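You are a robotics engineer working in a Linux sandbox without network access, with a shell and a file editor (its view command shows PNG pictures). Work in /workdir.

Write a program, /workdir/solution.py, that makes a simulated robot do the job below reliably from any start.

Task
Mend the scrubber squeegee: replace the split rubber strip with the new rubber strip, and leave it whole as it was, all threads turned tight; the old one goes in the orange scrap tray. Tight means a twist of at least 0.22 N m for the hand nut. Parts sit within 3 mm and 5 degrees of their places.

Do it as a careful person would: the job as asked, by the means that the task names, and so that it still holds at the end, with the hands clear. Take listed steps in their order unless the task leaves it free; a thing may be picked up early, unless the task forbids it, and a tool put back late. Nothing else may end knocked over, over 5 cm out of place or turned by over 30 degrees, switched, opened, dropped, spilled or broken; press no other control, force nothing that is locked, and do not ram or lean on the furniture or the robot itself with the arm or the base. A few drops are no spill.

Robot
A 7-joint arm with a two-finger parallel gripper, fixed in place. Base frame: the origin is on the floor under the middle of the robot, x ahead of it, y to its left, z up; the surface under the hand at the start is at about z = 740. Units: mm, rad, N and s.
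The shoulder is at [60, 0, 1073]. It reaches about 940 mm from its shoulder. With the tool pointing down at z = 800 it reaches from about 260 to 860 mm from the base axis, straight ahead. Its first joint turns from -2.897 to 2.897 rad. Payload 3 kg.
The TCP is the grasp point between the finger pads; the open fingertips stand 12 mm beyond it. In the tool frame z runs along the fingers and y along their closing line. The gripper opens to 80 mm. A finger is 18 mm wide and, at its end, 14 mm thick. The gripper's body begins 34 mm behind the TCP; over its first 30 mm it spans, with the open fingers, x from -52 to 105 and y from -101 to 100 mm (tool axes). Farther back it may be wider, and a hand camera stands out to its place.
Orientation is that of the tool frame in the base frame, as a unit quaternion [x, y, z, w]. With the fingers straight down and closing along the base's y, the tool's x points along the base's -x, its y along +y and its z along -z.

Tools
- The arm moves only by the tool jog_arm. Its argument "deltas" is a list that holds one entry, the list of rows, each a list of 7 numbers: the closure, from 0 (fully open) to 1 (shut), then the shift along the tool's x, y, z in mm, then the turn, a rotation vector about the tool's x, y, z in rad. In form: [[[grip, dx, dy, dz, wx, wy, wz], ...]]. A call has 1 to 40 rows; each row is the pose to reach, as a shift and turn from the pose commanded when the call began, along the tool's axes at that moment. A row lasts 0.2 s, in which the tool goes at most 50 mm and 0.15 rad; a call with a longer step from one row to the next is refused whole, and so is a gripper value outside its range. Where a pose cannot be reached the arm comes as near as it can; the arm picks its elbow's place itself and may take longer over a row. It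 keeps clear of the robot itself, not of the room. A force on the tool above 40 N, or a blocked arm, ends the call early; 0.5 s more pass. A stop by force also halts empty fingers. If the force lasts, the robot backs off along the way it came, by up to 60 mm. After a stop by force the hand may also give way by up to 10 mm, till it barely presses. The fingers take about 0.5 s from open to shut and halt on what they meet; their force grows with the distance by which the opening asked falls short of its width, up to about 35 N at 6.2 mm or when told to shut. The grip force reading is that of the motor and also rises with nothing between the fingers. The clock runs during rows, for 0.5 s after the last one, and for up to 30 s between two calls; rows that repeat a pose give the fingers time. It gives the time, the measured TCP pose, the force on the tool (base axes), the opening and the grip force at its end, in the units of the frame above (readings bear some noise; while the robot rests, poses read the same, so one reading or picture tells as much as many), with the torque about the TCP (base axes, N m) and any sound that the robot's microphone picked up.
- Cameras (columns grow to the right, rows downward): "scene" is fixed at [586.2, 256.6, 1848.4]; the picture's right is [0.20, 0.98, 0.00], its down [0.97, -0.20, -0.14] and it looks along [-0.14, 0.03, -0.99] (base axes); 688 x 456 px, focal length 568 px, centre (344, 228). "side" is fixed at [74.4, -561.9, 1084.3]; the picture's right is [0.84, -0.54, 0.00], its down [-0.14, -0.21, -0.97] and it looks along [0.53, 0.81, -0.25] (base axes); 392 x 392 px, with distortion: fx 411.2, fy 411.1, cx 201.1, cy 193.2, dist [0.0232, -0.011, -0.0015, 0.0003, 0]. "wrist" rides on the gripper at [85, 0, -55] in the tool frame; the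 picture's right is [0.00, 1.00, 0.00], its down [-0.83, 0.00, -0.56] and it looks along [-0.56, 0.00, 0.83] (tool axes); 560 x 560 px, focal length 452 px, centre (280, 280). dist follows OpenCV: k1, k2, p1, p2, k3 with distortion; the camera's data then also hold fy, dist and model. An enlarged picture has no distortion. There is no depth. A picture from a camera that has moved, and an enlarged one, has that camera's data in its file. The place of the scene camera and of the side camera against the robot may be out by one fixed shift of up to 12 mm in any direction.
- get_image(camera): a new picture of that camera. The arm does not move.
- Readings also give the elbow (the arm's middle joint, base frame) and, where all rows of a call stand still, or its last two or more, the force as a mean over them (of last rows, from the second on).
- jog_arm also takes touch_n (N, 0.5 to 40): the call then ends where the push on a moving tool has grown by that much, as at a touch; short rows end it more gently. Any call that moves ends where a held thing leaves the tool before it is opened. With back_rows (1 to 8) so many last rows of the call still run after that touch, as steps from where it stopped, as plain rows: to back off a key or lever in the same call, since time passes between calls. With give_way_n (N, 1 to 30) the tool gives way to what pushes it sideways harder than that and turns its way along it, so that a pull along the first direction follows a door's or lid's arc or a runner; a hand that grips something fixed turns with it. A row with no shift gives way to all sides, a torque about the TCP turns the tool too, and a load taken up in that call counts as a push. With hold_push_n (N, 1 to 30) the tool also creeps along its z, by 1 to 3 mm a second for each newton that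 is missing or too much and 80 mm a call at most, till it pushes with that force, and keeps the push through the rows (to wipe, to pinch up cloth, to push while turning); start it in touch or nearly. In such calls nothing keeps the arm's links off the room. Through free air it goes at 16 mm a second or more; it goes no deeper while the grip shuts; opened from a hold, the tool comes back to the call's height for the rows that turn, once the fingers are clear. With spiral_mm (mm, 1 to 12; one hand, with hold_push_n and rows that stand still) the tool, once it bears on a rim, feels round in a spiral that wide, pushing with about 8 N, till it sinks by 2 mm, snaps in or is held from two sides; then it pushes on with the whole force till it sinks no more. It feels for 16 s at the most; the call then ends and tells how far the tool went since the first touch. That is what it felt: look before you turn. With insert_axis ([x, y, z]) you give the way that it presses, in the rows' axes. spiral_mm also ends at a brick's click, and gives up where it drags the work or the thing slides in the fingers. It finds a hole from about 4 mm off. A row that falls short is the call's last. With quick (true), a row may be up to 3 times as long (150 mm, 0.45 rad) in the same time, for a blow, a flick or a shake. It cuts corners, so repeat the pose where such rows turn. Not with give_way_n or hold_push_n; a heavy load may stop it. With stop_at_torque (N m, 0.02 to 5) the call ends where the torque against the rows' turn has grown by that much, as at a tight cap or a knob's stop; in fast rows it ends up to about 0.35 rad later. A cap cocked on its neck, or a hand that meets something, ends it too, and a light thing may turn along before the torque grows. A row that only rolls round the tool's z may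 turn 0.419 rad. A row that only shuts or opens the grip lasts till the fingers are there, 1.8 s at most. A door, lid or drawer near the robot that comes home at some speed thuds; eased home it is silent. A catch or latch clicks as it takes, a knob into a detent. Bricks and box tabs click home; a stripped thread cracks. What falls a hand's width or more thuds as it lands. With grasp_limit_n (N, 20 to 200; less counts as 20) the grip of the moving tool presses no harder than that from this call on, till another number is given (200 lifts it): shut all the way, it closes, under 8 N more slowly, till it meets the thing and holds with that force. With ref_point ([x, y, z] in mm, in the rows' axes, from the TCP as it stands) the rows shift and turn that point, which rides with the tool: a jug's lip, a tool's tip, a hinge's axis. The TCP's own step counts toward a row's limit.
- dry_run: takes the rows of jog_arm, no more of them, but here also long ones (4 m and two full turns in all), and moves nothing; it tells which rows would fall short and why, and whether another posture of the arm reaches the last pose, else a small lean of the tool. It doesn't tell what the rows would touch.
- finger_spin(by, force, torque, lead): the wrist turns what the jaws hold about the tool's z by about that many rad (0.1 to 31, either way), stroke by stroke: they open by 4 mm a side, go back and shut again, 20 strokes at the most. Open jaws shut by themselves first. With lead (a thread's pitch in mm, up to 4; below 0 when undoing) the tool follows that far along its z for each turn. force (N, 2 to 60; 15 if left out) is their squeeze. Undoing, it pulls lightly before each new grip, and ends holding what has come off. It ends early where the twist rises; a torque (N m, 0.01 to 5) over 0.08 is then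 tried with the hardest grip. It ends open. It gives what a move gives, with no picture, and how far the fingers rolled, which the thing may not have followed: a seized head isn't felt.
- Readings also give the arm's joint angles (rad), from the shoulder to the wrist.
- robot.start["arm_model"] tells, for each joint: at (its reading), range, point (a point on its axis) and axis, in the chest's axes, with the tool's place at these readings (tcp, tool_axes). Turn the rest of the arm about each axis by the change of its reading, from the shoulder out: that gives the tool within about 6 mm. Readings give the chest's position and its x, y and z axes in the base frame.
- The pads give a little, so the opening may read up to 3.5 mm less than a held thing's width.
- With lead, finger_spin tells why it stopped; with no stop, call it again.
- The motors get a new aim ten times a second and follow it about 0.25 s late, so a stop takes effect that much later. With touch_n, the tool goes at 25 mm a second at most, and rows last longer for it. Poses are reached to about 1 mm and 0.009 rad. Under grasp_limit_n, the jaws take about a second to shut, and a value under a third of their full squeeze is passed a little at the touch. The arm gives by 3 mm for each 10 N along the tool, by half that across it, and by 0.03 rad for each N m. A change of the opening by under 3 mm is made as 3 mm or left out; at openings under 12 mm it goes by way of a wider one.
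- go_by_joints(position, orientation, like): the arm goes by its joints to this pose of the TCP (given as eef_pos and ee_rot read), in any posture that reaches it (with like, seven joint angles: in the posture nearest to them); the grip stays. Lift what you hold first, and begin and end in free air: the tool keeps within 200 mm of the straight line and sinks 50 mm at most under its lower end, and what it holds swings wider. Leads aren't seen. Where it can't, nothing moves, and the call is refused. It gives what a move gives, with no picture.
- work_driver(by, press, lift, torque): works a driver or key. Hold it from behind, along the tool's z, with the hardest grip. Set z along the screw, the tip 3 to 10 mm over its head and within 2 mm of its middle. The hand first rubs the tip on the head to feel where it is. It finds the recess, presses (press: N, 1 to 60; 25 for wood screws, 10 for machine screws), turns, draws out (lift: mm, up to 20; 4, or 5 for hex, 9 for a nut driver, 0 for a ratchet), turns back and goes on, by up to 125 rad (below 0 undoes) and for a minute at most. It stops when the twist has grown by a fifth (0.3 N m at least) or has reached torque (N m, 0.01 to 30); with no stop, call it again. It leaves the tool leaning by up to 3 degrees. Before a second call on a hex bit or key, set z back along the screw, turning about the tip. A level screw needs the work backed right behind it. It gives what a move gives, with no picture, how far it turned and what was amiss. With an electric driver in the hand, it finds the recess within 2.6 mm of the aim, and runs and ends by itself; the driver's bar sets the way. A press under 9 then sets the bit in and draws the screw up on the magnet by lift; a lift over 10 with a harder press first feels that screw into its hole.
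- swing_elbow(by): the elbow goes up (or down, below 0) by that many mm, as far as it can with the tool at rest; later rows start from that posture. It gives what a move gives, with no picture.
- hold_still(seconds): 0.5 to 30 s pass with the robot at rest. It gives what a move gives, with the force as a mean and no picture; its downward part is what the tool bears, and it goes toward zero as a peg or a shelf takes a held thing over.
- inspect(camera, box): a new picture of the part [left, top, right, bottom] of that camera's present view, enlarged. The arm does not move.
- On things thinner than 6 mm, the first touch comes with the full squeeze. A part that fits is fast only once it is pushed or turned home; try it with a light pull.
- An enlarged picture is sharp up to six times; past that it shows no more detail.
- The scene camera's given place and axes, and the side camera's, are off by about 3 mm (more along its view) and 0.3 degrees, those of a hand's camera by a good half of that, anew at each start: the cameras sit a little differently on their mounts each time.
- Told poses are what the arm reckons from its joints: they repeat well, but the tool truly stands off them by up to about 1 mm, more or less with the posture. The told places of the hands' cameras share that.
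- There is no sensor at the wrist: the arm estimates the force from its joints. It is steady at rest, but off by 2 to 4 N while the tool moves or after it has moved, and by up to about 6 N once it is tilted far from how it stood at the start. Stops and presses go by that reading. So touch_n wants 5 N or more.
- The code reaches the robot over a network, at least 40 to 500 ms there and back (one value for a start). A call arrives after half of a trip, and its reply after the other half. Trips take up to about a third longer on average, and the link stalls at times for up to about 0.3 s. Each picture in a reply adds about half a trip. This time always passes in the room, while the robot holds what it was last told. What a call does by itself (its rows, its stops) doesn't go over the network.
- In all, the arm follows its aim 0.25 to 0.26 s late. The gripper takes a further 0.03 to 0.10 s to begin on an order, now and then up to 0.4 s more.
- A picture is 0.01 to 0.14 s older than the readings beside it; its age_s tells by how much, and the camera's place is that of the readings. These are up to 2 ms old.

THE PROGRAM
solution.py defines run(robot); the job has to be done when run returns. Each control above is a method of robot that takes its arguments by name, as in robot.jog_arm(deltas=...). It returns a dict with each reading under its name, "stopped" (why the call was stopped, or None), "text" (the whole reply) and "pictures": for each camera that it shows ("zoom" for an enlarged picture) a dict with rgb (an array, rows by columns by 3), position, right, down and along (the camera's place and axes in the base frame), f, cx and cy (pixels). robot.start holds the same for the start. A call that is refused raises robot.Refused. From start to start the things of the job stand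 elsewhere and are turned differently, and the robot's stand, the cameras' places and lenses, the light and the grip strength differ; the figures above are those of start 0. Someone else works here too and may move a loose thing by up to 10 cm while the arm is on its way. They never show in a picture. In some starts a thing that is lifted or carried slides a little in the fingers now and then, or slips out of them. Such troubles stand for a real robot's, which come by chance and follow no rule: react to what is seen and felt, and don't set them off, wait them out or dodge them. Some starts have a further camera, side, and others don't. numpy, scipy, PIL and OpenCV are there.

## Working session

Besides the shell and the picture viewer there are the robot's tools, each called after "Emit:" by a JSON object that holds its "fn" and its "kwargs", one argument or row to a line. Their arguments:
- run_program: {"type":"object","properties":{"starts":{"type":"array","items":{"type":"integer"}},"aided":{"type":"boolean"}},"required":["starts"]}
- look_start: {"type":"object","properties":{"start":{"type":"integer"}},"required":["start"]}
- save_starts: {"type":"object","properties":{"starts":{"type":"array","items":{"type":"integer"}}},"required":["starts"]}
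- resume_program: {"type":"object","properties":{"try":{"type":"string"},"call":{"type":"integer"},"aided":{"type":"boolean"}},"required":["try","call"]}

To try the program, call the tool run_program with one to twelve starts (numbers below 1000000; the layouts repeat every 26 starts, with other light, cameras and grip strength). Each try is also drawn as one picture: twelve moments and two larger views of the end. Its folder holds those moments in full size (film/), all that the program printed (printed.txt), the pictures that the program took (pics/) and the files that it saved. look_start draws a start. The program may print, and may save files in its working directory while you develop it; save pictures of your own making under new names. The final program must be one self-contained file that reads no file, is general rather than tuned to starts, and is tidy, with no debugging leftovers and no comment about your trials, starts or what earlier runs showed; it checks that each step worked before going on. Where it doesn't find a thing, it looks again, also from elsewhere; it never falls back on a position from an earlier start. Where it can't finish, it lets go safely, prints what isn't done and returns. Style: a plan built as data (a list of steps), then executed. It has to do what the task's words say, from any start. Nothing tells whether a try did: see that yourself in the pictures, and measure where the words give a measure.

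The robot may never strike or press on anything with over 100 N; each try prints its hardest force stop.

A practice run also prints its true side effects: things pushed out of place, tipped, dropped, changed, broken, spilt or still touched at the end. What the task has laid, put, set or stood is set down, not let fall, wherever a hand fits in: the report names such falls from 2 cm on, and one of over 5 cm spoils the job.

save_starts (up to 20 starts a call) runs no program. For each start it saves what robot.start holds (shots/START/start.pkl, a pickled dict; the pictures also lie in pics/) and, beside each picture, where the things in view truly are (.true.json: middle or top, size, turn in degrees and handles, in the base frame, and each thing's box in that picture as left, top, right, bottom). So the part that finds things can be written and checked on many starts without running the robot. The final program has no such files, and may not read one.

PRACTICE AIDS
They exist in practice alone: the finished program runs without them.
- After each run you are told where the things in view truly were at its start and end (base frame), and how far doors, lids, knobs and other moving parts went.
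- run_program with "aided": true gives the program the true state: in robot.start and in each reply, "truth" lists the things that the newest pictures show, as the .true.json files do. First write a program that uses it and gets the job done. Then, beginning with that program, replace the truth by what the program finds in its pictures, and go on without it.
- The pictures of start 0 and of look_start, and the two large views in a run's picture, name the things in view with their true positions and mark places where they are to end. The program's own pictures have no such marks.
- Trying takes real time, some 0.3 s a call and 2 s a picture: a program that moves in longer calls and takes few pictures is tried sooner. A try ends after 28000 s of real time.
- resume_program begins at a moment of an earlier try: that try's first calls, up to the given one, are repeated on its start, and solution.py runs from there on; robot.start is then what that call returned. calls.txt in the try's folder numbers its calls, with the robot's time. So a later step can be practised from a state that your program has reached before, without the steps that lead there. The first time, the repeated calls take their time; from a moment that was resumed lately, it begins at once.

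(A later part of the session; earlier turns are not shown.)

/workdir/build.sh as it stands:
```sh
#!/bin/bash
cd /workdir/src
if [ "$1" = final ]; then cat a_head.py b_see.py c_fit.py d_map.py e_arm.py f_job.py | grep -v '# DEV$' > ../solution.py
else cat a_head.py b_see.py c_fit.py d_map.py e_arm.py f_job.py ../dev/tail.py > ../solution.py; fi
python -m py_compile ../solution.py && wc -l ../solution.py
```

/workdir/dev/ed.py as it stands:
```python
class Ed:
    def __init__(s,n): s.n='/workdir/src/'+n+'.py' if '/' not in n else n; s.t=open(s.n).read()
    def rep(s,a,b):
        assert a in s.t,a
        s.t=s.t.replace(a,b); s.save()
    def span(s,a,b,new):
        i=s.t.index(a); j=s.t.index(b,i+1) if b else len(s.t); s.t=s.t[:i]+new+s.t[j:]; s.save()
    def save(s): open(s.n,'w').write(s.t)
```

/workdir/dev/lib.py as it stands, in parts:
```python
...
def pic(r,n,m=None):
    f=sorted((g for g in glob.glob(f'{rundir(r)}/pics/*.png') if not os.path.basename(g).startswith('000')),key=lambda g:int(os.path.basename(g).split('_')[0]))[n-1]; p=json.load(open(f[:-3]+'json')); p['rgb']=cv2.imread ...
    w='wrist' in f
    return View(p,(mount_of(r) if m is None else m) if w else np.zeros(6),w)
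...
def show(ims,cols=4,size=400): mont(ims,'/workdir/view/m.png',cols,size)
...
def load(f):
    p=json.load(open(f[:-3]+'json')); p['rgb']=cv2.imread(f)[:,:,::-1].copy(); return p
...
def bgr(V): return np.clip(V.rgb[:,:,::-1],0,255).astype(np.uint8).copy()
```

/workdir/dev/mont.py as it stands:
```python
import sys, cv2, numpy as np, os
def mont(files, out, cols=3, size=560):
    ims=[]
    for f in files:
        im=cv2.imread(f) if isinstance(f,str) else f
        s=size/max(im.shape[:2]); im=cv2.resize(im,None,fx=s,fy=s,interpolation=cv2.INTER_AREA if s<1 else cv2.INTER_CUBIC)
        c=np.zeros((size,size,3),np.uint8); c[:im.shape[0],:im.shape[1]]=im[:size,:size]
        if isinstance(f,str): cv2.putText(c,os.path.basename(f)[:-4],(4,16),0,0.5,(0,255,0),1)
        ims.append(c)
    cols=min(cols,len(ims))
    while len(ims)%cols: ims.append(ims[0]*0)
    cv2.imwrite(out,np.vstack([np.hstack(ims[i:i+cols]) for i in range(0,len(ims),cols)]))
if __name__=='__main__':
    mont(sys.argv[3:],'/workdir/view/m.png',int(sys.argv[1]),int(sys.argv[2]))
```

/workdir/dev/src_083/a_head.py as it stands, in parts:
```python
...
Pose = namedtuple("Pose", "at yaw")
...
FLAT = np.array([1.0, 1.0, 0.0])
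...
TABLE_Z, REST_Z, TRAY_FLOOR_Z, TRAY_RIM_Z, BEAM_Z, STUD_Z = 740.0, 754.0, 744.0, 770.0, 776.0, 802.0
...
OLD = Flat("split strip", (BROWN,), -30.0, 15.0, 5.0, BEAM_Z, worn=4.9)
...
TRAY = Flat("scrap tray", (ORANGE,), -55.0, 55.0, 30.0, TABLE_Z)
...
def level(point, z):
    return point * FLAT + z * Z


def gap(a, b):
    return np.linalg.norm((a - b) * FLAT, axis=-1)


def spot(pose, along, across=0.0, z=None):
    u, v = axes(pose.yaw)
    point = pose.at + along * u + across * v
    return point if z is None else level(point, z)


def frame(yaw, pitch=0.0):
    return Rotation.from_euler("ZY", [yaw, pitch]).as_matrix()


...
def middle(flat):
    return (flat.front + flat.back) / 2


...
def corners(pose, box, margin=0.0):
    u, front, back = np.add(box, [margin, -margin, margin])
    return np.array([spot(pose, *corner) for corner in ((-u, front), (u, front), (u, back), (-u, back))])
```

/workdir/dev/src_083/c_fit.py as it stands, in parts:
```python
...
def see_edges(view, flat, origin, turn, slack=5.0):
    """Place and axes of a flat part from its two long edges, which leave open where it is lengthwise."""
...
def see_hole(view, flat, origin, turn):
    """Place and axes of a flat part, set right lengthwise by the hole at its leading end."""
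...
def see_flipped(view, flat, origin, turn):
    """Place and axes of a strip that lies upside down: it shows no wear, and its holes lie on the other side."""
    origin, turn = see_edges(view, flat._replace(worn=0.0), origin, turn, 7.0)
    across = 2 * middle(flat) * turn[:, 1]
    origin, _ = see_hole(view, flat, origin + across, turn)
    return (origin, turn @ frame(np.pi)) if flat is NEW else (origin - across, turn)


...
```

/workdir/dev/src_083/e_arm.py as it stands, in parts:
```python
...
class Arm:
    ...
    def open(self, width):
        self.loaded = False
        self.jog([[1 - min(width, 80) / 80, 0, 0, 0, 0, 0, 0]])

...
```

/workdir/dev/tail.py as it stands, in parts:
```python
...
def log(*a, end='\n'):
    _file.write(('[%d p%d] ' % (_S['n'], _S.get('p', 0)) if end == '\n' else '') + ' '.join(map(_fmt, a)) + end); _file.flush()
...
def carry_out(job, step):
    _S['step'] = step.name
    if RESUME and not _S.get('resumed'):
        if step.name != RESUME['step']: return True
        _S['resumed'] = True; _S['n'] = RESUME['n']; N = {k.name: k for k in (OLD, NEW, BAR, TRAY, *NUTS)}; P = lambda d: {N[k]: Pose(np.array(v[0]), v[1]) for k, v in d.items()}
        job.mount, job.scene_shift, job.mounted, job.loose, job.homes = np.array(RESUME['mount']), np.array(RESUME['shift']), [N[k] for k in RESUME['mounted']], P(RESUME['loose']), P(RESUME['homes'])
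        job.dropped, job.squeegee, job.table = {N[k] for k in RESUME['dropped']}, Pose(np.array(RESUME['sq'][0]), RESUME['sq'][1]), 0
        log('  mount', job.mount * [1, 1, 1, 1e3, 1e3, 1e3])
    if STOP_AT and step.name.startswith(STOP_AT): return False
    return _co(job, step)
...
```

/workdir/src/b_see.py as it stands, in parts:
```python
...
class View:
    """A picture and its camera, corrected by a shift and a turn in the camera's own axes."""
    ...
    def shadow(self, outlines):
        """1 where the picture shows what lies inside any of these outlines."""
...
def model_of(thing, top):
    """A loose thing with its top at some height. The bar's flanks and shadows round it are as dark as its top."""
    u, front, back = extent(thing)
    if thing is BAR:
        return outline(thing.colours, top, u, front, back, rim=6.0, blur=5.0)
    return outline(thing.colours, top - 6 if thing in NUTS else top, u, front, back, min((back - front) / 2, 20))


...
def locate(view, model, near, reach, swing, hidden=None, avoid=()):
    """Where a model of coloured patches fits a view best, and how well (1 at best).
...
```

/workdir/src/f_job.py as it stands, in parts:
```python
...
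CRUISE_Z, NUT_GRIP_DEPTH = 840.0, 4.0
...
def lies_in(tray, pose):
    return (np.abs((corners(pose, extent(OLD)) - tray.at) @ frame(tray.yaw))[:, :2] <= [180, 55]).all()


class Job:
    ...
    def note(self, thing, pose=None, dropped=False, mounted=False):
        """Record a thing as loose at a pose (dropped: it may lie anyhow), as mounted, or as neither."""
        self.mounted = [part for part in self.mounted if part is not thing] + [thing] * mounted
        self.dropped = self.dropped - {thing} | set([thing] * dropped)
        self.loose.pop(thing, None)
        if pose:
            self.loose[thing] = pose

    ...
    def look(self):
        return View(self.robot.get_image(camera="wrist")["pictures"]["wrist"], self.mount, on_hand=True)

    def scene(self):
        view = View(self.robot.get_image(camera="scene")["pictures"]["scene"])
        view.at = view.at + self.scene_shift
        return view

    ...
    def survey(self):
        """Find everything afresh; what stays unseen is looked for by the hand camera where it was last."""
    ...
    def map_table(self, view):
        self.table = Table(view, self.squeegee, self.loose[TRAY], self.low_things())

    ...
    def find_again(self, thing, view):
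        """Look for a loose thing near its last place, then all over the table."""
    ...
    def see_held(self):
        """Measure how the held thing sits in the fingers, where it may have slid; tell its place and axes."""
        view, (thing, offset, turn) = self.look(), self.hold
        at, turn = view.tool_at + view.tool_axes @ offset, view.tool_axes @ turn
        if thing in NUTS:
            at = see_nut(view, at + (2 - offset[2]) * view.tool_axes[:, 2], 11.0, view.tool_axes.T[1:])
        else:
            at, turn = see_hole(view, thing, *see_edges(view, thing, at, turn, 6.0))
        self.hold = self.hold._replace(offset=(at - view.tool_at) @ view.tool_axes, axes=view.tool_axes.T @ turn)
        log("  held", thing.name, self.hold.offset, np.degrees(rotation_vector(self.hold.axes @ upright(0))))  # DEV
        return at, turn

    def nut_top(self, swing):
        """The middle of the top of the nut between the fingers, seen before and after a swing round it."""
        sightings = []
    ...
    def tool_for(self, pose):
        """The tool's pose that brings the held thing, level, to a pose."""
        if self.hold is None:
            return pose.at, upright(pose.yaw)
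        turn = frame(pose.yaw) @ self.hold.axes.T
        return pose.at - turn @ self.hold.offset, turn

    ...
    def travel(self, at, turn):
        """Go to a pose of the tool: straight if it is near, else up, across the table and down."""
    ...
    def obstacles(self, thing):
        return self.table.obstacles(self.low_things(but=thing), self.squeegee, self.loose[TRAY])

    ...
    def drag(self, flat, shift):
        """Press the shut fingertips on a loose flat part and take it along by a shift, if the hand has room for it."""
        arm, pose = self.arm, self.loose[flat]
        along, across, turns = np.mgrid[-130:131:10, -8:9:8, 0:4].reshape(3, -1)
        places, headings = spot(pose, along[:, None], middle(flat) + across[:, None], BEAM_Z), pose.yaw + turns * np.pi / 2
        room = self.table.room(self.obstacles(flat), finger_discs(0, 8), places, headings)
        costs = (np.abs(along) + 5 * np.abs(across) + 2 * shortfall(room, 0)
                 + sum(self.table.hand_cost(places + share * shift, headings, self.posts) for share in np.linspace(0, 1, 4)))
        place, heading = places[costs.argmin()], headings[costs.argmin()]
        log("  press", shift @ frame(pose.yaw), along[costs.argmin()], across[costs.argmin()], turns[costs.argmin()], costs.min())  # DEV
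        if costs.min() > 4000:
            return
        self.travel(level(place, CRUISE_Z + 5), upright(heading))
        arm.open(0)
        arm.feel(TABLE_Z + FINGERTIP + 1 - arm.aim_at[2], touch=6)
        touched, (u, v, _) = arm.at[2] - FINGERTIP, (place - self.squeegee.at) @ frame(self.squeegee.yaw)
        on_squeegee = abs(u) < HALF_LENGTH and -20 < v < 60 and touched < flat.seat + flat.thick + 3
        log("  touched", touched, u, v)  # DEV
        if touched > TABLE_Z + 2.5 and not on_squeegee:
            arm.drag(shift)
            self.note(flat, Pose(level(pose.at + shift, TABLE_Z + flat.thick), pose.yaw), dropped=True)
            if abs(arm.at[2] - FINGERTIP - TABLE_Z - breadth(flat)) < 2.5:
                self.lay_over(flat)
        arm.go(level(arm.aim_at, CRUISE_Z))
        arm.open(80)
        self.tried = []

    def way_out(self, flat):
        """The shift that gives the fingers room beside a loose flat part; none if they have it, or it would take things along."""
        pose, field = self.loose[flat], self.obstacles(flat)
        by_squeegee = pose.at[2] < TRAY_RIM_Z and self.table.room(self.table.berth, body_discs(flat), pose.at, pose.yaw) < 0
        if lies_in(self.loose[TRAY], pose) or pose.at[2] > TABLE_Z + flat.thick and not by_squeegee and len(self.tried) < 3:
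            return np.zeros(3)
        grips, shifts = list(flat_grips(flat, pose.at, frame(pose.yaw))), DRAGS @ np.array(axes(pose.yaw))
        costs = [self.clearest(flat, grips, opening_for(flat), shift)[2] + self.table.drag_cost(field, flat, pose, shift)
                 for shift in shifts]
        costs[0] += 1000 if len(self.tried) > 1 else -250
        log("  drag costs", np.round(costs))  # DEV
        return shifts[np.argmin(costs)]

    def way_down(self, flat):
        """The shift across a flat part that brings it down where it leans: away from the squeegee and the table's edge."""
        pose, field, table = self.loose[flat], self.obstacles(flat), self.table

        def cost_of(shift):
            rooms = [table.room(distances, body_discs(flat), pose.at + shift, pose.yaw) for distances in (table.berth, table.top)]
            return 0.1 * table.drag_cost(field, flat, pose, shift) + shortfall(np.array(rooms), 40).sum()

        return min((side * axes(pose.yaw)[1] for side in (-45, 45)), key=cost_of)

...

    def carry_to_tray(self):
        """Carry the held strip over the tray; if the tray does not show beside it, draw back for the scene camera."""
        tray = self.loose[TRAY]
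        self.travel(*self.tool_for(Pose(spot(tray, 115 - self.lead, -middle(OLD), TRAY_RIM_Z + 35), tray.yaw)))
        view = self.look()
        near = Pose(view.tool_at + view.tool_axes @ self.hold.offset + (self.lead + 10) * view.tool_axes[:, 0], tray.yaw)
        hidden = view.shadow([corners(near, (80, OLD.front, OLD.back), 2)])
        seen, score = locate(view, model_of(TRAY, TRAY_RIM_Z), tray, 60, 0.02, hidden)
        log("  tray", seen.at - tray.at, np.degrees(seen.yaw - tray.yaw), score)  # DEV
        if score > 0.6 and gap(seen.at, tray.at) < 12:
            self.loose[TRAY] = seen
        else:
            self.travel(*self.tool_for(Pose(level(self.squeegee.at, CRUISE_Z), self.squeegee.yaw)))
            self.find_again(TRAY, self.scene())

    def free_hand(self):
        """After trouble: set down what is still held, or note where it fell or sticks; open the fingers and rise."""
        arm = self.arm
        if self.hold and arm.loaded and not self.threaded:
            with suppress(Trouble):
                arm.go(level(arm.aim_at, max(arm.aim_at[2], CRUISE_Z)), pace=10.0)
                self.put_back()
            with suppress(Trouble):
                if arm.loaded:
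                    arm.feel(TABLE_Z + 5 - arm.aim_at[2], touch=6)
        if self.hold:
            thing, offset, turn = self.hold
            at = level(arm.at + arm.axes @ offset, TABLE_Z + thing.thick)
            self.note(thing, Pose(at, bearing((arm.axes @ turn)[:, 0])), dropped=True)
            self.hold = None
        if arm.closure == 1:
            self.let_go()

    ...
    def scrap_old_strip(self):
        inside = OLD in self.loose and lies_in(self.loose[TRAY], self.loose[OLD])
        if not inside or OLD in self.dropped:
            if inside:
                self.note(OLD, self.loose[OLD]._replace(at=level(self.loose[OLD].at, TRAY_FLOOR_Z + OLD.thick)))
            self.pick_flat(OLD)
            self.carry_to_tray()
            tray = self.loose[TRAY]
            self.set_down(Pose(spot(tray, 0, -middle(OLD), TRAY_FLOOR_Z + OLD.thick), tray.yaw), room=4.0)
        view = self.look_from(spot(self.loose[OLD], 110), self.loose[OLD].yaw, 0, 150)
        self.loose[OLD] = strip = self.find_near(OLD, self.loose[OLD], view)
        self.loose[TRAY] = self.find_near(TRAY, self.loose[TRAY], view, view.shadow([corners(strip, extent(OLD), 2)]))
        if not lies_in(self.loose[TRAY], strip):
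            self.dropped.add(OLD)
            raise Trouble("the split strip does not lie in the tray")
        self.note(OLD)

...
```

View /workdir/runs/096_start2120/film.png

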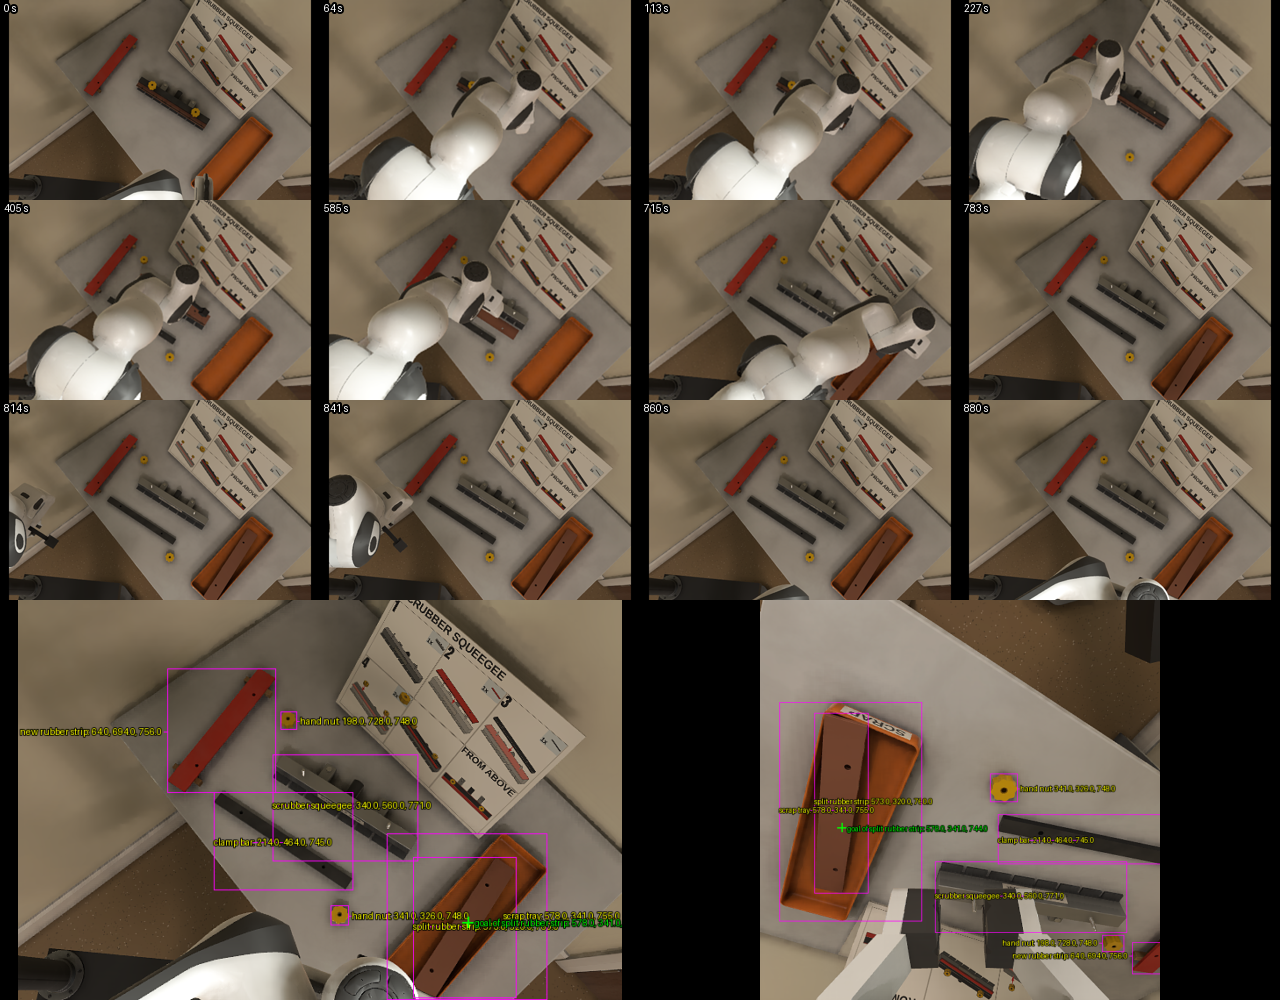

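```bash
cd /workdir; cat > /tmp/t5.py <<'E'
exec(open('/workdir/dev/lib.py').read())
r=(96,2120)
show([bgr(pic(r,n)) for n in (41,43,44,64,65,72,73,74,75,76,86,87)],4,390)
E
python /tmp/t5.py; sed -n '/STEP put the split/,/STEP lay the new/p' runs/096_start2033/log.txt | grep -v "survey first\|survey second\|survey clamp\|survey new\|survey squeegee" | cut -c1-200
```

```text
[175 p36] STEP put the split strip in the scrap tray
[179 p37]   unseen scrap tray [440.17 287.68 770. ] -136.87 0.62
[179 p37]   survey scrap tray [440.17 287.68 770. ] -136.87 0.62
[185 p39]   studs [[ 96.6 590.66 802. ] [201.34 420.23 802. ]] 200.04
[185 p39]   grip cost 0.00
[191 p40]   held split strip [-40.39 -7.78 -0.41] [0.1 0.1 0.15]
[196 p41]   tray [-10.99 10.26 0. ] 0.00 0.72
[200 p42]   unseen scrap tray [441.49 286.24 770. ] -137.56 0.58
[200 p42]   survey scrap tray [441.49 286.24 770. ] -137.56 0.58
[204 p43]   held split strip [-41.1 -7.58 3.43] [ 0.38 3.83 -0.1 ]
[206 p43]   set down short 26.62
[206 p43] TROUBLE <run_path>.Trouble: the split strip did not come to rest where it should < carry_out scrap_old_strip _set_down set_down match [ 0.71 11.83]
[215 p44]   unseen scrap tray [450.93 269.59 770. ] -143.17 0.13
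[215 p44]   unseen scrap tray [443.36 273.36 770. ] -148.67 0.14
[215 p44]   unseen scrap tray [443.36 273.36 770. ] -148.67 0.14
[215 p44]   unseen split strip [438.75 285.74 745. ] -137.05 0.49
[215 p44]   unseen split strip [438.75 285.74 745. ] -137.05 0.49
[215 p44]   unseen split strip [438.75 285.74 745. ] -137.05 0.49
[217 p45]   unseen scrap tray [426.64 302.59 770. ] -135.72 0.31
[217 p45]   unseen scrap tray [425.79 303.15 770. ] -135.72 0.31
[217 p45]   unseen scrap tray [425.79 303.15 770. ] -135.72 0.31
[217 p45]   unseen split strip [438.07 286.45 745. ] -136.71 0.67
[217 p45]   survey split strip [438.07 286.45 745. ] -136.71 0.67
[219 p46]   unseen scrap tray [451.53 268.79 770. ] -143.17 0.13
[219 p46]   unseen scrap tray [443.36 273.36 770. ] -148.67 0.14
[219 p46]   unseen scrap tray [443.36 273.36 770. ] -148.67 0.14
[221 p47]   unseen scrap tray [451.53 268.79 770. ] -143.17 0.13
[221 p47]   unseen scrap tray [443.9 272.52 770. ] -149.01 0.14
[221 p47]   unseen scrap tray [443.9 272.52 770. ] -149.01 0.14
[224 p48]   hand squeegee [151.59 501.18 740. ] -58.43 0.88 [ 5. -0. 0.]
[227 p49]   near split strip [436.01 290.1 749. ] -138.09 0.97
[230 p50]   flat [436.48 289.9 747.99] [-137.8 0.08] [48 52 51 52]
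[230 p50]   grip cost 709.01
[236 p51]   held split strip [-41.52 -7.86 8.21] [-0.08 0.12 0.19]
[240 p52]   tray [-14.31 12.63 0. ] 0.69 0.99
[244 p53]   unseen scrap tray [444.19 283.29 770. ] -137.56 0.57
[244 p53]   survey scrap tray [444.19 283.29 770. ] -137.56 0.57
[248 p54]   held split strip [-41.44 -7.69 12.47] [0.19 3.85 0.04]
[250 p54]   set down short 23.84
[250 p54] TROUBLE <run_path>.Trouble: the split strip did not come to rest where it should < carry_out scrap_old_strip _set_down set_down match [ 0.81 12.82]
[259 p55]   unseen scrap tray [444.88 282.56 770. ] -136.18 0.07
[259 p55]   unseen scrap tray [427.81 302.32 770. ] -135.38 0.13
[259 p55]   unseen scrap tray [854.95 344.73 770. ] -101.00 0.12
[259 p55]   unseen split strip [449.06 274.28 745. ] -136.66 0.66
[259 p55]   survey split strip [449.06 274.28 745. ] -136.66 0.66
[261 p56]   unseen scrap tray [429.34 299.63 770. ] -135.72 0.26
[261 p56]   unseen scrap tray [427.1 301.61 770. ] -135.38 0.29
[261 p56]   unseen scrap tray [427.1 301.61 770. ] -135.38 0.29
[263 p57]   unseen scrap tray [446.93 281.75 770. ] -136.52 0.04
[263 p57]   unseen scrap tray [427.81 302.32 770. ] -135.38 0.09
[263 p57]   unseen scrap tray [854.95 344.73 770. ] -101.00 0.12
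[265 p58]   unseen scrap tray [446.21 281.06 770. ] -136.87 0.04
[265 p58]   unseen scrap tray [427.1 301.61 770. ] -135.38 0.08
[265 p58]   unseen scrap tray [854.95 344.73 770. ] -101.00 0.12
[268 p59]   hand squeegee [151.59 501.18 740. ] -58.43 0.88 [0. 0. 0.]
[271 p60]   near split strip [448.42 277.85 749. ] -137.69 0.94
[274 p61]   flat [448.99 277.22 748.08] [-137.68 0.11] [50 53 53 53]
[274 p61]   grip cost 308.32
[277 p61] TROUBLE <run_path>.Trouble: the fingers came down on something < carry_out scrap_old_strip pick_flat lower_onto match [ 1.01 11.28]
[281 p62]   unseen scrap tray [446.3 282.54 770. ] -136.18 0.07
[281 p62]   unseen scrap tray [427.81 302.32 770. ] -135.38 0.13
[281 p62]   unseen scrap tray [854.95 344.73 770. ] -101.00 0.12
[281 p62]   unseen split strip [449.58 275.01 745. ] -136.30 0.66
[281 p62]   survey split strip [449.58 275.01 745. ] -136.30 0.66
[283 p63]   unseen scrap tray [429.34 299.63 770. ] -135.72 0.27
[283 p63]   unseen scrap tray [427.81 302.32 770. ] -135.38 0.29
[283 p63]   unseen scrap tray [427.81 302.32 770. ] -135.38 0.29
[285 p64]   unseen scrap tray [446.94 281.75 770. ] -136.87 0.04
[285 p64]   unseen scrap tray [427.81 302.32 770. ] -135.38 0.09
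[285 p64]   unseen scrap tray [854.95 344.73 770. ] -101.00 0.12
[287 p65]   unseen scrap tray [446.93 281.75 770. ] -136.52 0.05
[287 p65]   unseen scrap tray [427.81 302.32 770. ] -135.38 0.09
[287 p65]   unseen scrap tray [854.95 344.73 770. ] -101.00 0.12
[290 p66]   hand squeegee [150.73 500.66 740. ] -58.77 0.88 [-0.01 -1. 0. ]
[293 p67]   near split strip [449.11 278.51 745. ] -137.79 0.93
[293 p67]   near scrap tray [429.89 298.66 770. ] -135.49 0.97
[293 p67] STEP lay the new strip on the studs
```

View /workdir/view/m.png

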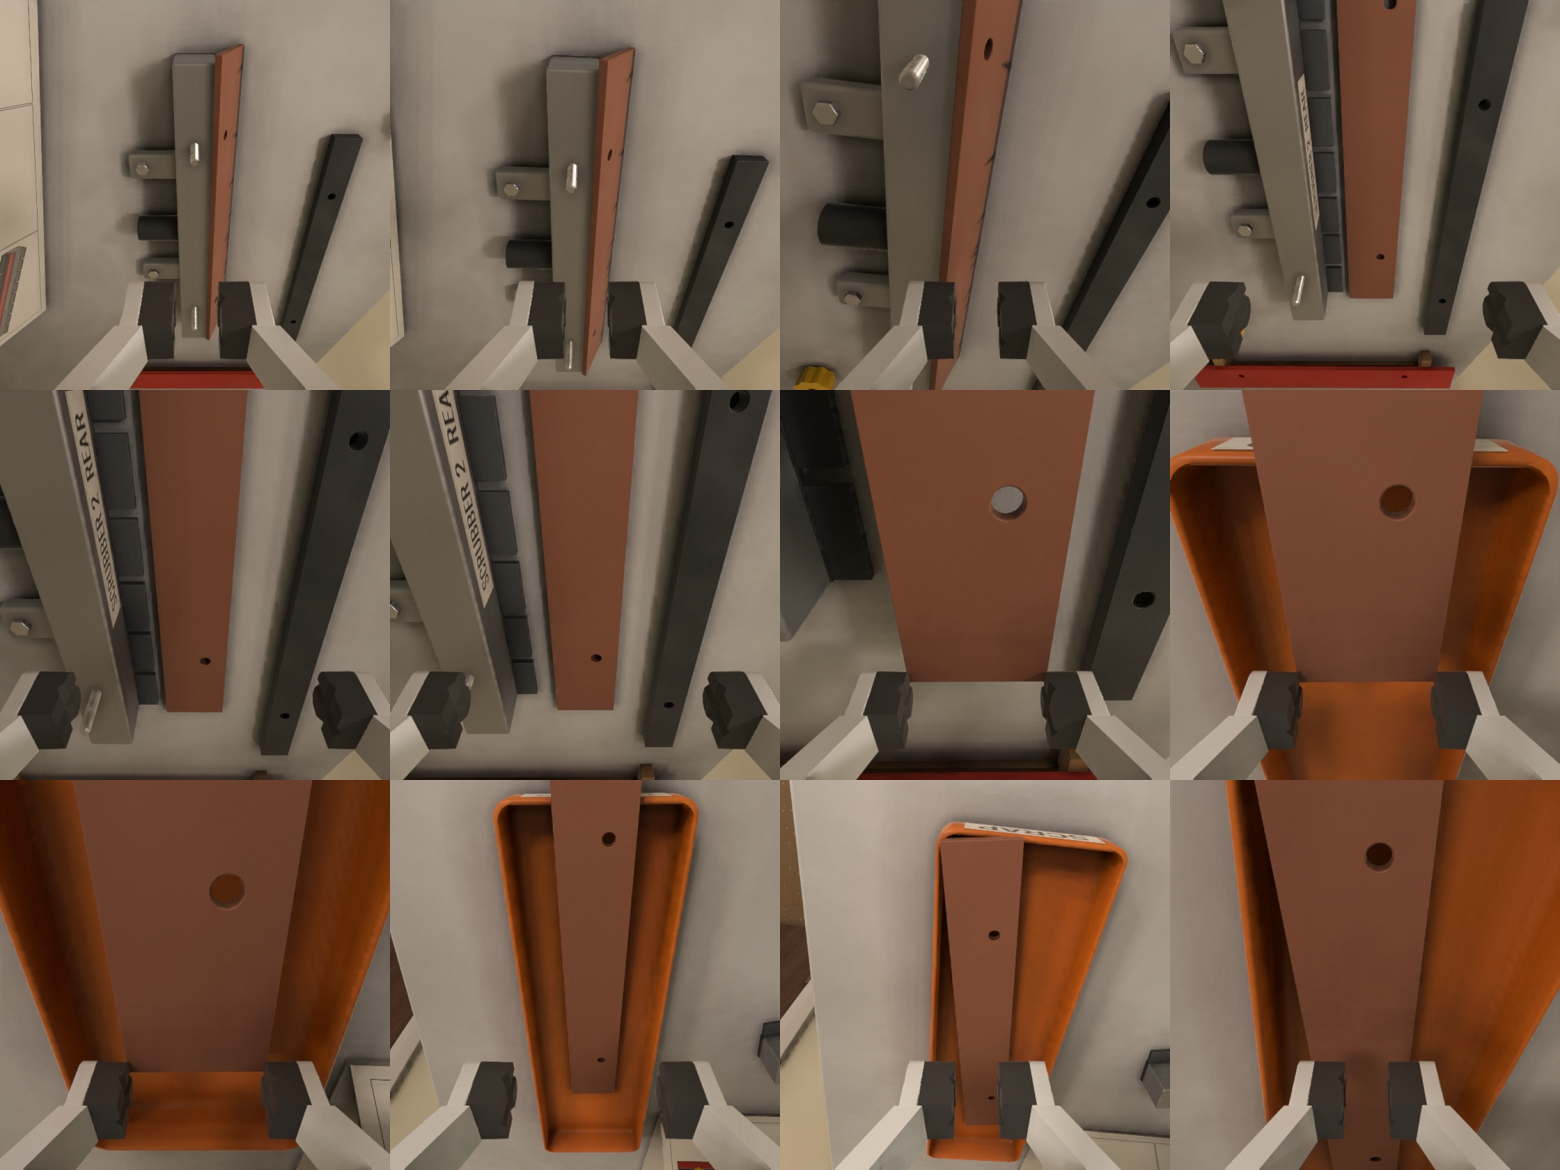

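```bash
cd /workdir; cat dev/res.sh dev/sum.sh; grep -h "force on the tool" runs/07[4-9]*/log.txt runs/08*/log.txt runs/09*/log.txt | grep TROUBLE | sed 's/.*stopped in \(row [0-9]*\).*< /\1 /; s/ match.*//' | sort | uniq -c | sort -rn; grep -H "STOP.*force on the tool" runs/07[4-9]*/log.txt runs/08*/log.txt runs/09*/log.txt | sed 's/runs.//; s/.log.txt//; s/stopped in//; s/: the force.*measured one//'
```

```text
#!/bin/bash
# res.sh RUN call [stop-at-step]: build a solution that resumes from the saved state
cd /workdir; ./build.sh >/dev/null
python - "$1" "$2" "$3" <<'P'
import sys
run,n,stop=sys.argv[1:]
L=[eval(l) for l in open(f'/workdir/runs/{run}/states.txt')]
s=[x for x in L if x['n']==int(n)]
if not s: print([(x['n'],x['step'][:22]) for x in L]); sys.exit()
t=open('/workdir/solution.py').read().replace('RESUME = None','RESUME = '+repr(s[-1])).replace('STOP_AT = None','STOP_AT = '+repr(stop or None))
open('/workdir/solution.py','w').write(t); print('resume',run,n,s[-1]['step'])
P
#!/bin/bash
# one line per start: drops, landing poses, troubles
for d in /workdir/runs/$1_start*; do echo "$(basename $d): drops $(grep -c 'STOP INJECT\|STOP.*held thing left' $d/log.txt) presses $(grep -c ' press ' $d/log.txt) troubles $(grep -c TROUBLE $d/log.txt) last: $(grep STEP $d/log.txt | tail -1 | cut -d' ' -f4-8)"; done
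      2 row 1 carry_out take_off_nut undo spin_and_see spin screw jog
      2 row 1 carry_out screw_on_nut tighten shut jog
      1 row 2 carry_out screw_on_nut tighten screw jog
      1 row 1 carry_out take_off_nut grip_nut square_up shut jog
074_start249:[236 p50] STOP  row 8 [212. 508.8 788.8] [ 0.7 0.2 -0.9]
074_start317:[284 p65] STOP  row 13 [328.6 403.7 752.3] [-0.8 -0.5 1. ]
078_start418:[85 p22] STOP  row 18 [583.6 65.2 753. ] [0.4 0.8 2.1]
078_start423:[461 p91] STOP  row 2 [ 45.9 718.8 811.4] [ 3.2 -0.2 -9. ]
080_start424:[146 p30] STOP  row 18 [ 535.5 -189.9 753.3] [-0.7 0. 0.4]
080_start428:[272 p66] STOP  row 10 [476.5 222.3 788.3] [ 0.5 -0.1 -0.8]
085_start502:[62 p20] STOP  row 1 [ 281. -225.2 809.3] [-0.4 0.9 0.2]
085_start502:[284 p64] STOP  row 14 [ 318.7 -178.4 779.1] [ 1.4 -0.4 -0.4]
096_start2010:[53 p17] STOP  row 1 [ 282.2 -225.2 808.9] [0.4 0.9 0.5]
096_start2010:[70 p20] STOP  row 1 [ 282.5 -225.4 807. ] [0. 2.2 0.2]
096_start2010:[338 p78] STOP  row 6 [ 282.9 -224.8 809.8] [0.8 4.1 0. ]
096_start2010:-0.10/0.0 -0.19/0.0 -0.10/0.0 -0.01/0.0 -0.01/0.0 -0.12/0.0 -0.07/0.0 -0.02/0.0 -0.03/0.0 -0.15/0.0 -0.03/0.0 0.02/0.0 -0.01/0.0 -0.03/0.0 0.00/0.0 0.01/0.0 [396 p81] STOP  row 2 [ 284.1 -226.6 807. ] [2.9 0.5 0. ]
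096_start2010:-0.19/0.0 0.02/0.0 -0.05/0.0 -0.08/0.0 0.02/0.0 0.03/0.0 -0.04/0.0 -0.05/0.0 -0.10/0.0 -0.09/0.0 -0.07/0.0 -0.07/0.0 -0.20/0.0 -0.20/0.0 -0.28/0.0 -0.21/0.0 -0.31/0.0 -0.28/0.0 -0.17/0.0 -0.16/0.0 -0.24/0.0 -0.12/0.0 -0.06/0.0 -0.12/0.0 -0.14/0.0 0.03/0.0 -0.03/0.0 0.10/0.0 0.17/0.0 0.00/0.0 -0.03/0.0 -0.07/0.0 -0.03/0.0 [460 p84] STOP  row 1 [ 285.9 -226.5 807.6] [ 0.4 0.3 -0.9]
096_start2120:[287 p63] STOP  row 21 [274.3 509.5 757.2] [ 0. -1. 2.4]
096_start2120:[324 p70] STOP  row 14 [269.1 505.4 757.3] [-0.3 -1.3 1.1]
096_start2169:[239 p54] STOP  row 9 [425.7 177. 788.1] [ 1.5 -0.1 0.6]
096_start2169:0.15/0.0 -0.03/0.0 0.04/0.0 -0.03/0.0 -0.02/0.0 0.08/0.0 -0.02/0.0 0.16/0.0 0.14/0.0 0.00/0.0 -0.04/0.0 0.11/0.0 0.10/0.0 -0.07/0.0 0.16/0.0 0.13/0.0 0.08/0.0 0.03/0.0 0.07/0.0 0.06/0.0 0.06/0.0 -0.07/0.0 0.00/0.0 0.04/0.0 -0.13/0.0 -0.03/0.0 0.09/0.0 0.13/0.0 -0.15/0.0 0.05/0.0 -0.01/0.0 -0.07/0.0 [381 p78] STOP  row 1 [413.7 117.8 808.7] [0.3 0. 0.2]
```

```bash
cd /workdir/src; cat > /tmp/e.py <<'E'
from ed import Ed
f=Ed('f_job')
f.rep('''        if touched > TABLE_Z + 2.5 and not on_squeegee:
            arm.drag(shift)
            self.note(flat, Pose(level(pose.at + shift, TABLE_Z + flat.thick), pose.yaw), dropped=True)
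''','''        if touched > TABLE_Z + 2.5 and not on_squeegee:
            arm.drag(shift)
            self.note(flat, Pose(level(pose.at + arm.at - place, TABLE_Z + flat.thick), pose.yaw), dropped=True)
''')
f.rep('''        arm.open(80)
        self.tried = []
''','''        arm.open(80)
        self.tried = []
        self.survey()

    def over_tray(self, flat):
        """Whether a flat part that belongs in the tray lies in it, or nearly so."""
        tray = self.loose[TRAY]
        return flat is OLD and (np.abs((self.loose[flat].at - tray.at) @ frame(tray.yaw))[:2] < [60, 45]).all()
''')
f.rep('''        if lies_in(self.loose[TRAY], pose) or pose.at[2] > TABLE_Z + flat.thick and not by_squeegee and len(self.tried) < 3:
            return np.zeros(3)
''','''        if self.over_tray(flat):
            return self.way_down(flat) if len(self.tried) > 1 else np.zeros(3)
        if pose.at[2] > TABLE_Z + flat.thick and not by_squeegee and len(self.tried) < 3:
            return np.zeros(3)
''')
f.rep('''        """The shift across a flat part that brings it down where it leans: away from the squeegee and the table's edge."""
        pose, field, table = self.loose[flat], self.obstacles(flat), self.table
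''','''        """The shift that brings a leaning flat part down: into the tray, or away from the squeegee and the table's edge."""
        pose, field, table = self.loose[flat], self.obstacles(flat), self.table
        if self.over_tray(flat):
            return (self.loose[TRAY].at - spot(pose, 0, middle(flat))) * FLAT
''')
f.rep('''            at, turn = see_hole(view, thing, *see_edges(view, thing, at, turn, 6.0))
''','''            try:
                at, turn = see_hole(view, thing, *see_edges(view, thing, at, turn, 6.0))
            except Unseen:
                if thing is not OLD:
                    raise
                at, turn = see_flipped(view, thing, at, turn)
''')
f.span('    def carry_to_tray(self):','    def free_hand(','''    def carry_to_tray(self):
        """Carry the held strip over the tray, till that shows beside it as expected; the scene camera helps if it is gone."""
        for _ in range(4):
            tray = self.loose[TRAY]
            self.travel(*self.tool_for(Pose(spot(tray, 115 - self.lead, -middle(OLD), TRAY_RIM_Z + 35), tray.yaw)))
            view = self.look()
            near = Pose(view.tool_at + view.tool_axes @ self.hold.offset + (self.lead + 10) * view.tool_axes[:, 0], tray.yaw)
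            hidden = view.shadow([corners(near, (80, OLD.front, OLD.back), 2)])
            seen, score = locate(view, model_of(TRAY, TRAY_RIM_Z), tray, 60, 0.02, hidden)
            log("  tray", seen.at - tray.at, np.degrees(seen.yaw - tray.yaw), score)  # DEV
            if score > 0.6:
                self.loose[TRAY] = seen
                if gap(seen.at, tray.at) < 8:
                    return
            else:
                self.travel(*self.tool_for(Pose(level(self.squeegee.at, CRUISE_Z), self.squeegee.yaw)))
                self.find_again(TRAY, self.scene())

''')
f.rep('''            if inside:
                self.note(OLD, self.loose[OLD]._replace(at=level(self.loose[OLD].at, TRAY_FLOOR_Z + OLD.thick)))
''','''            if inside:
                self.note(OLD, self.loose[OLD]._replace(at=level(self.loose[OLD].at, TRAY_FLOOR_Z + OLD.thick)))
            elif OLD in self.loose:
                self.dropped.add(OLD)
''')
E
PYTHONPATH=../dev python /tmp/e.py; cd ..; dev/res.sh 096_start2120 0; python -c "
import json
for t in json.load(open('/workdir/shots/2120/pics/000_scene.true.json'))['things']: print(t)" | cut -c1-220; grep -h "  tray " runs/07[4-9]*/log.txt runs/08*/log.txt runs/09*/log.txt | sed 's/.*tray//' | awk '{print $NF}' | sort -n | tr '\n' ' '
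```

```text
[(32, 'take off the first han'), (89, 'take off the second ha'), (155, 'take off the clamp bar'), (179, 'put the split strip in'), (198, 'put the split strip in'), (242, 'put the split strip in'), (299, 'put the split strip in'), (354, 'put the split strip in'), (375, 'put the split strip in'), (391, 'put the split strip in'), (407, 'put the split strip in'), (423, 'put the split strip in'), (439, 'put the split strip in'), (455, 'put the split strip in')]
{'name': 'scrubber squeegee', 'centre': [343.0, 558.0, 771.0], 'size': [320.0, 88.0, 62.0], 'yaw': -29.0, 'tilt': 0, 'foot_top_z': [740.0, 802.0], 'box': [291, 187, 443, 298]}
{'name': 'new rubber strip', 'centre': [64.0, 694.0, 756.0], 'size': [320.0, 45.0, 5.0], 'yaw': -119.0, 'tilt': 0, 'foot_top_z': [754.0, 759.0], 'box': [170, 78, 293, 219]}
{'name': 'clamp bar', 'centre': [336.0, 546.0, 786.0], 'size': [320.0, 24.0, 10.0], 'yaw': -29.0, 'tilt': 0, 'foot_top_z': [781.0, 791.0], 'box': [295, 175, 458, 284]}
{'name': 'hand nut', 'centre': [248.0, 593.0, 799.0], 'size': [34.0, 34.0, 17.0], 'yaw': -29.0, 'tilt': 0, 'foot_top_z': [791.0, 808.0], 'box': [317, 185, 336, 205]}
{'name': 'hand nut', 'centre': [424.0, 498.0, 799.0], 'size': [34.0, 34.0, 17.0], 'yaw': -29.0, 'tilt': 0, 'foot_top_z': [791.0, 808.0], 'box': [415, 246, 435, 267]}
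{'name': 'split rubber strip', 'centre': [332.0, 539.0, 778.0], 'size': [320.0, 45.0, 5.0], 'yaw': -29.0, 'tilt': 0, 'foot_top_z': [776.0, 781.0], 'box': [289, 187, 450, 294]}
{'name': 'orange scrap tray', 'top': [577.0, 341.0, 744.0], 'size': [102.0, 352.0], 'yaw': -39.0}
{'name': 'scrap tray', 'centre': [577.0, 341.0, 755.0], 'size': [110.0, 360.0, 30.0], 'yaw': -39.0, 'tilt': 0, 'foot_top_z': [740.0, 770.0], 'box': [413, 266, 602, 456]}
0.52 0.60 0.68 0.72 0.72 0.75 0.75 0.76 0.76 0.76 0.81 0.81 0.82 0.83 0.83 0.84 0.84 0.85 0.85 0.85 0.85 0.85 0.85 0.85 0.86 0.87 0.87 0.87 0.87 0.87 0.87 0.87 0.88 0.88 0.89 0.89 0.89 0.89 0.89 0.90 0.90 0.90 0.90 0.90 0.91 0.91 0.91 0.91 0.91 0.91 0.91 0.91 0.92 0.92 0.92 0.92 0.93 0.93 0.93 0.93 0.93 0.93 0.93 0.93 0.93 0.93 0.93 0.93 0.93 0.93 0.94 0.94 0.94 0.94 0.94 0.94 0.94 0.95 0.95 0.99 
```

```bash
cd /workdir; dev/res.sh 096_start2120 375 "lay the new"; cat dev/lg.sh
```

```text
resume 096_start2120 375 put the split strip in the scrap tray
#!/bin/bash
grep -v ' survey ' /workdir/runs/$1/log.txt | sed 's/<run_path>.Trouble: //; s/  */ /g' | cut -c1-${2:-190}
```

Emit:
{"fn": "resume_program", "kwargs": {
  "try": "096_start2120",
  "call": 375
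}}

```text
start 2120: the program ran to its end; ended at 845 s after 57 calls; force stops 2, the hardest at 40 N; side effects: none; picture: runs/097_start2120/film.png
truly, at the start (base frame, mm): scrubber squeegee middle [343.0, 558.0, 771.0], turned -29.0 degrees; new rubber strip middle [64.0, 694.0, 756.0], turned -119.0 degrees; clamp bar middle [336.0, 546.0, 786.0], turned -29.0 degrees; hand nut middle [248.0, 593.0, 799.0], turned -29.0 degrees; hand nut middle [424.0, 498.0, 799.0], turned -29.0 degrees; split rubber strip middle [332.0, 539.0, 778.0], turned -29.0 degrees; orange scrap tray top [577.0, 341.0, 744.0], turned -39.0 degrees; scrap tray middle [577.0, 341.0, 755.0], turned -39.0 degrees
truly, at the end (base frame, mm): scrubber squeegee middle [340.0, 560.0, 771.0], turned -28.0 degrees; new rubber strip middle [64.0, 694.0, 756.0], turned -119.0 degrees; clamp bar middle [214.0, 464.0, 745.0], turned -29.0 degrees; hand nut middle [198.0, 728.0, 748.0], turned 40.0 degrees; hand nut middle [341.0, 326.0, 748.0], turned -140.0 degrees; split rubber strip middle [577.0, 344.0, 746.0], turned -129.0 degrees; orange scrap tray top [577.0, 342.0, 744.0], turned -39.0 degrees; scrap tray middle [577.0, 342.0, 755.0], turned -39.0 degrees
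put the split strip in the scrap tray: the edges of the split strip are not where they should be
Not done: lay the new strip on the studs; lay the clamp bar on the studs; screw the first hand nut on tight; screw the second hand nut on tight; stand clear
```

```bash
cd /workdir; dev/lg.sh 097_start2120 | grep -v unseen | tail -32; dev/res.sh 096_start2120 198 "lay the new"
```

```text
[0 p0] STEP gauge the cameras
[0 p0] STEP take off the first hand nut
[0 p0] STEP take off the second hand nut
[0 p0] STEP take off the clamp bar
[0 p0] STEP put the split strip in the scrap tray
[376 p0] mount [-0.33 -0.49 -2.2 0.92 -1.84 1.46]
[389 p5] near split strip [580.06 322.32 749. ] -123.02 0.88
[392 p6] awry the edges of the split strip are not where they should be
[392 p6] TROUBLE <run_path>.Unseen: the edges of the split strip are not where they should be < carry_out scrap_old_strip pick_flat find_free find_flat see_edges match 0
[405 p11] near split strip [580.06 322.38 749. ] -122.91 0.88
[405 p11] near split strip [577.38 316.87 781.13] -121.87 0.91
[405 p11] rough [577.45 316.89 781.67] [-122.1 5.11] [67 67 67 68]
[407 p12] flat [579.22 316.98 761.97] [-122.13 4.93] [67 67 67 67]
[407 p12] grip cost 204.00
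[418 p14] tray [-0.77 0.63 0. ] -0.34 0.69
[424 p15] set down short 0.88
[430 p16] near split strip [582.78 340.56 749. ] -129.76 0.98
[430 p16] near scrap tray [576.5 343.12 770. ] -129.08 0.98
[430 p16] STEP lay the new strip on the studs
[432 p16] END
resume 096_start2120 198 put the split strip in the scrap tray
```

Emit:
{"fn": "resume_program", "kwargs": {
  "try": "096_start2120",
  "call": 198
}}

```text
start 2120: the program crashed; ended at 420 s after 6 calls; force stops 0; side effects: none; picture: runs/098_start2120/film.png
truly, at the start (base frame, mm): scrubber squeegee middle [343.0, 558.0, 771.0], turned -29.0 degrees; new rubber strip middle [64.0, 694.0, 756.0], turned -119.0 degrees; clamp bar middle [336.0, 546.0, 786.0], turned -29.0 degrees; hand nut middle [248.0, 593.0, 799.0], turned -29.0 degrees; hand nut middle [424.0, 498.0, 799.0], turned -29.0 degrees; split rubber strip middle [332.0, 539.0, 778.0], turned -29.0 degrees; orange scrap tray top [577.0, 341.0, 744.0], turned -39.0 degrees; scrap tray middle [577.0, 341.0, 755.0], turned -39.0 degrees
truly, at the end (base frame, mm): scrubber squeegee middle [340.0, 560.0, 771.0], turned -28.0 degrees; new rubber strip middle [64.0, 694.0, 756.0], turned -119.0 degrees; clamp bar middle [214.0, 464.0, 745.0], turned -29.0 degrees; hand nut middle [198.0, 728.0, 748.0], turned 40.0 degrees; hand nut middle [341.0, 326.0, 748.0], turned -140.0 degrees; split rubber strip middle [326.0, 523.0, 761.0], turned -28.0 degrees; orange scrap tray top [577.0, 341.0, 744.0], turned -39.0 degrees; scrap tray middle [577.0, 341.0, 755.0], turned -39.0 degrees
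Traceback (most recent call last):
  File "solution.py", line 1881, in run
    try: _run(_Proxy(robot))
         ~~~~^^^^^^^^^^^^^^^
  File "solution.py", line 1767, in run
    if not carry_out(job, step):
           ~~~~~~~~~^^^^^^^^^^^
  File "solution.py", line 1855, in carry_out
    return _co(job, step)
  File "solution.py", line 1754, in carry_out
    job.survey()
    ~~~~~~~~~~^^
  File "solution.py", line 950, in survey
    self.find_squeegee([self.squeegee, pose])
    ~~~~~~~~~~~~~~~~~~^^^^^^^^^^^^^^^^^^^^^^^
  File "solution.py", line 965, in find_squeegee
    pose, score = self.fit_squeegee(self.look_from(spot(guess, 120), guess.yaw, 0, 200), guess, 60, 0.3)
                                    ~~~~~~~~~~~~~~^^^^^^^^^^^^^^^^^^^^^^^^^^^^^^^^^^^^^
  File "solution.py", line 1037, in look_from
    self.travel(*within_reach(point, point - back * axes(heading)[0] + above * Z, upright(heading)))
    ~~~~~~~~~~~^^^^^^^^^^^^^^^^^^^^^^^^^^^^^^^^^^^^^^^^^^^^^^^^^^^^^^^^^^^^^^^^^^^^^^^^^^^^^^^^^^^^^
  File "solution.py", line 1200, in travel
    via = self.table.half_way(load_discs(self.hold.thing, self.lead) if self.hold else HAND, start, end)
          ^^^^^^^^^^^^^^^^^^^
AttributeError: 'int' object has no attribute 'half_way'
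```

```bash
cd /workdir; python - <<'E'
t=open('dev/tail.py').read()
t=t.replace("        log('  mount', job.mount * [1, 1, 1, 1e3, 1e3, 1e3])\n","        log('  mount', job.mount * [1, 1, 1, 1e3, 1e3, 1e3]); job.map_table(View(job.robot.start['pictures']['scene']))\n")
open('dev/tail.py','w').write(t)
E
dev/res.sh 096_start2120 198 "lay the new"
```

```text
resume 096_start2120 198 put the split strip in the scrap tray
```

Emit:
{"fn": "resume_program", "kwargs": {
  "try": "096_start2120",
  "call": 198
}}

```text
start 2120: the program ran to its end; ended at 913 s after 286 calls; force stops 0; side effects: none; picture: runs/099_start2120/film.png
truly, at the start (base frame, mm): scrubber squeegee middle [343.0, 558.0, 771.0], turned -29.0 degrees; new rubber strip middle [64.0, 694.0, 756.0], turned -119.0 degrees; clamp bar middle [336.0, 546.0, 786.0], turned -29.0 degrees; hand nut middle [248.0, 593.0, 799.0], turned -29.0 degrees; hand nut middle [424.0, 498.0, 799.0], turned -29.0 degrees; split rubber strip middle [332.0, 539.0, 778.0], turned -29.0 degrees; orange scrap tray top [577.0, 341.0, 744.0], turned -39.0 degrees; scrap tray middle [577.0, 341.0, 755.0], turned -39.0 degrees
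truly, at the end (base frame, mm): scrubber squeegee middle [340.0, 560.0, 771.0], turned -28.0 degrees; new rubber strip middle [64.0, 694.0, 756.0], turned -119.0 degrees; clamp bar middle [214.0, 464.0, 745.0], turned -29.0 degrees; hand nut middle [198.0, 728.0, 748.0], turned 40.0 degrees; hand nut middle [341.0, 326.0, 748.0], turned -140.0 degrees; split rubber strip middle [577.0, 343.0, 746.0], turned -130.0 degrees; orange scrap tray top [577.0, 342.0, 744.0], turned -39.0 degrees; scrap tray middle [577.0, 342.0, 755.0], turned -39.0 degrees
put the split strip in the scrap tray: the split strip is out of sight
put the split strip in the scrap tray: the edges of the split strip are not where they should be
put the split strip in the scrap tray: the edges of the split strip are not where they should be
Not done: lay the new strip on the studs; lay the clamp bar on the studs; screw the first hand nut on tight; screw the second hand nut on tight; stand clear
```

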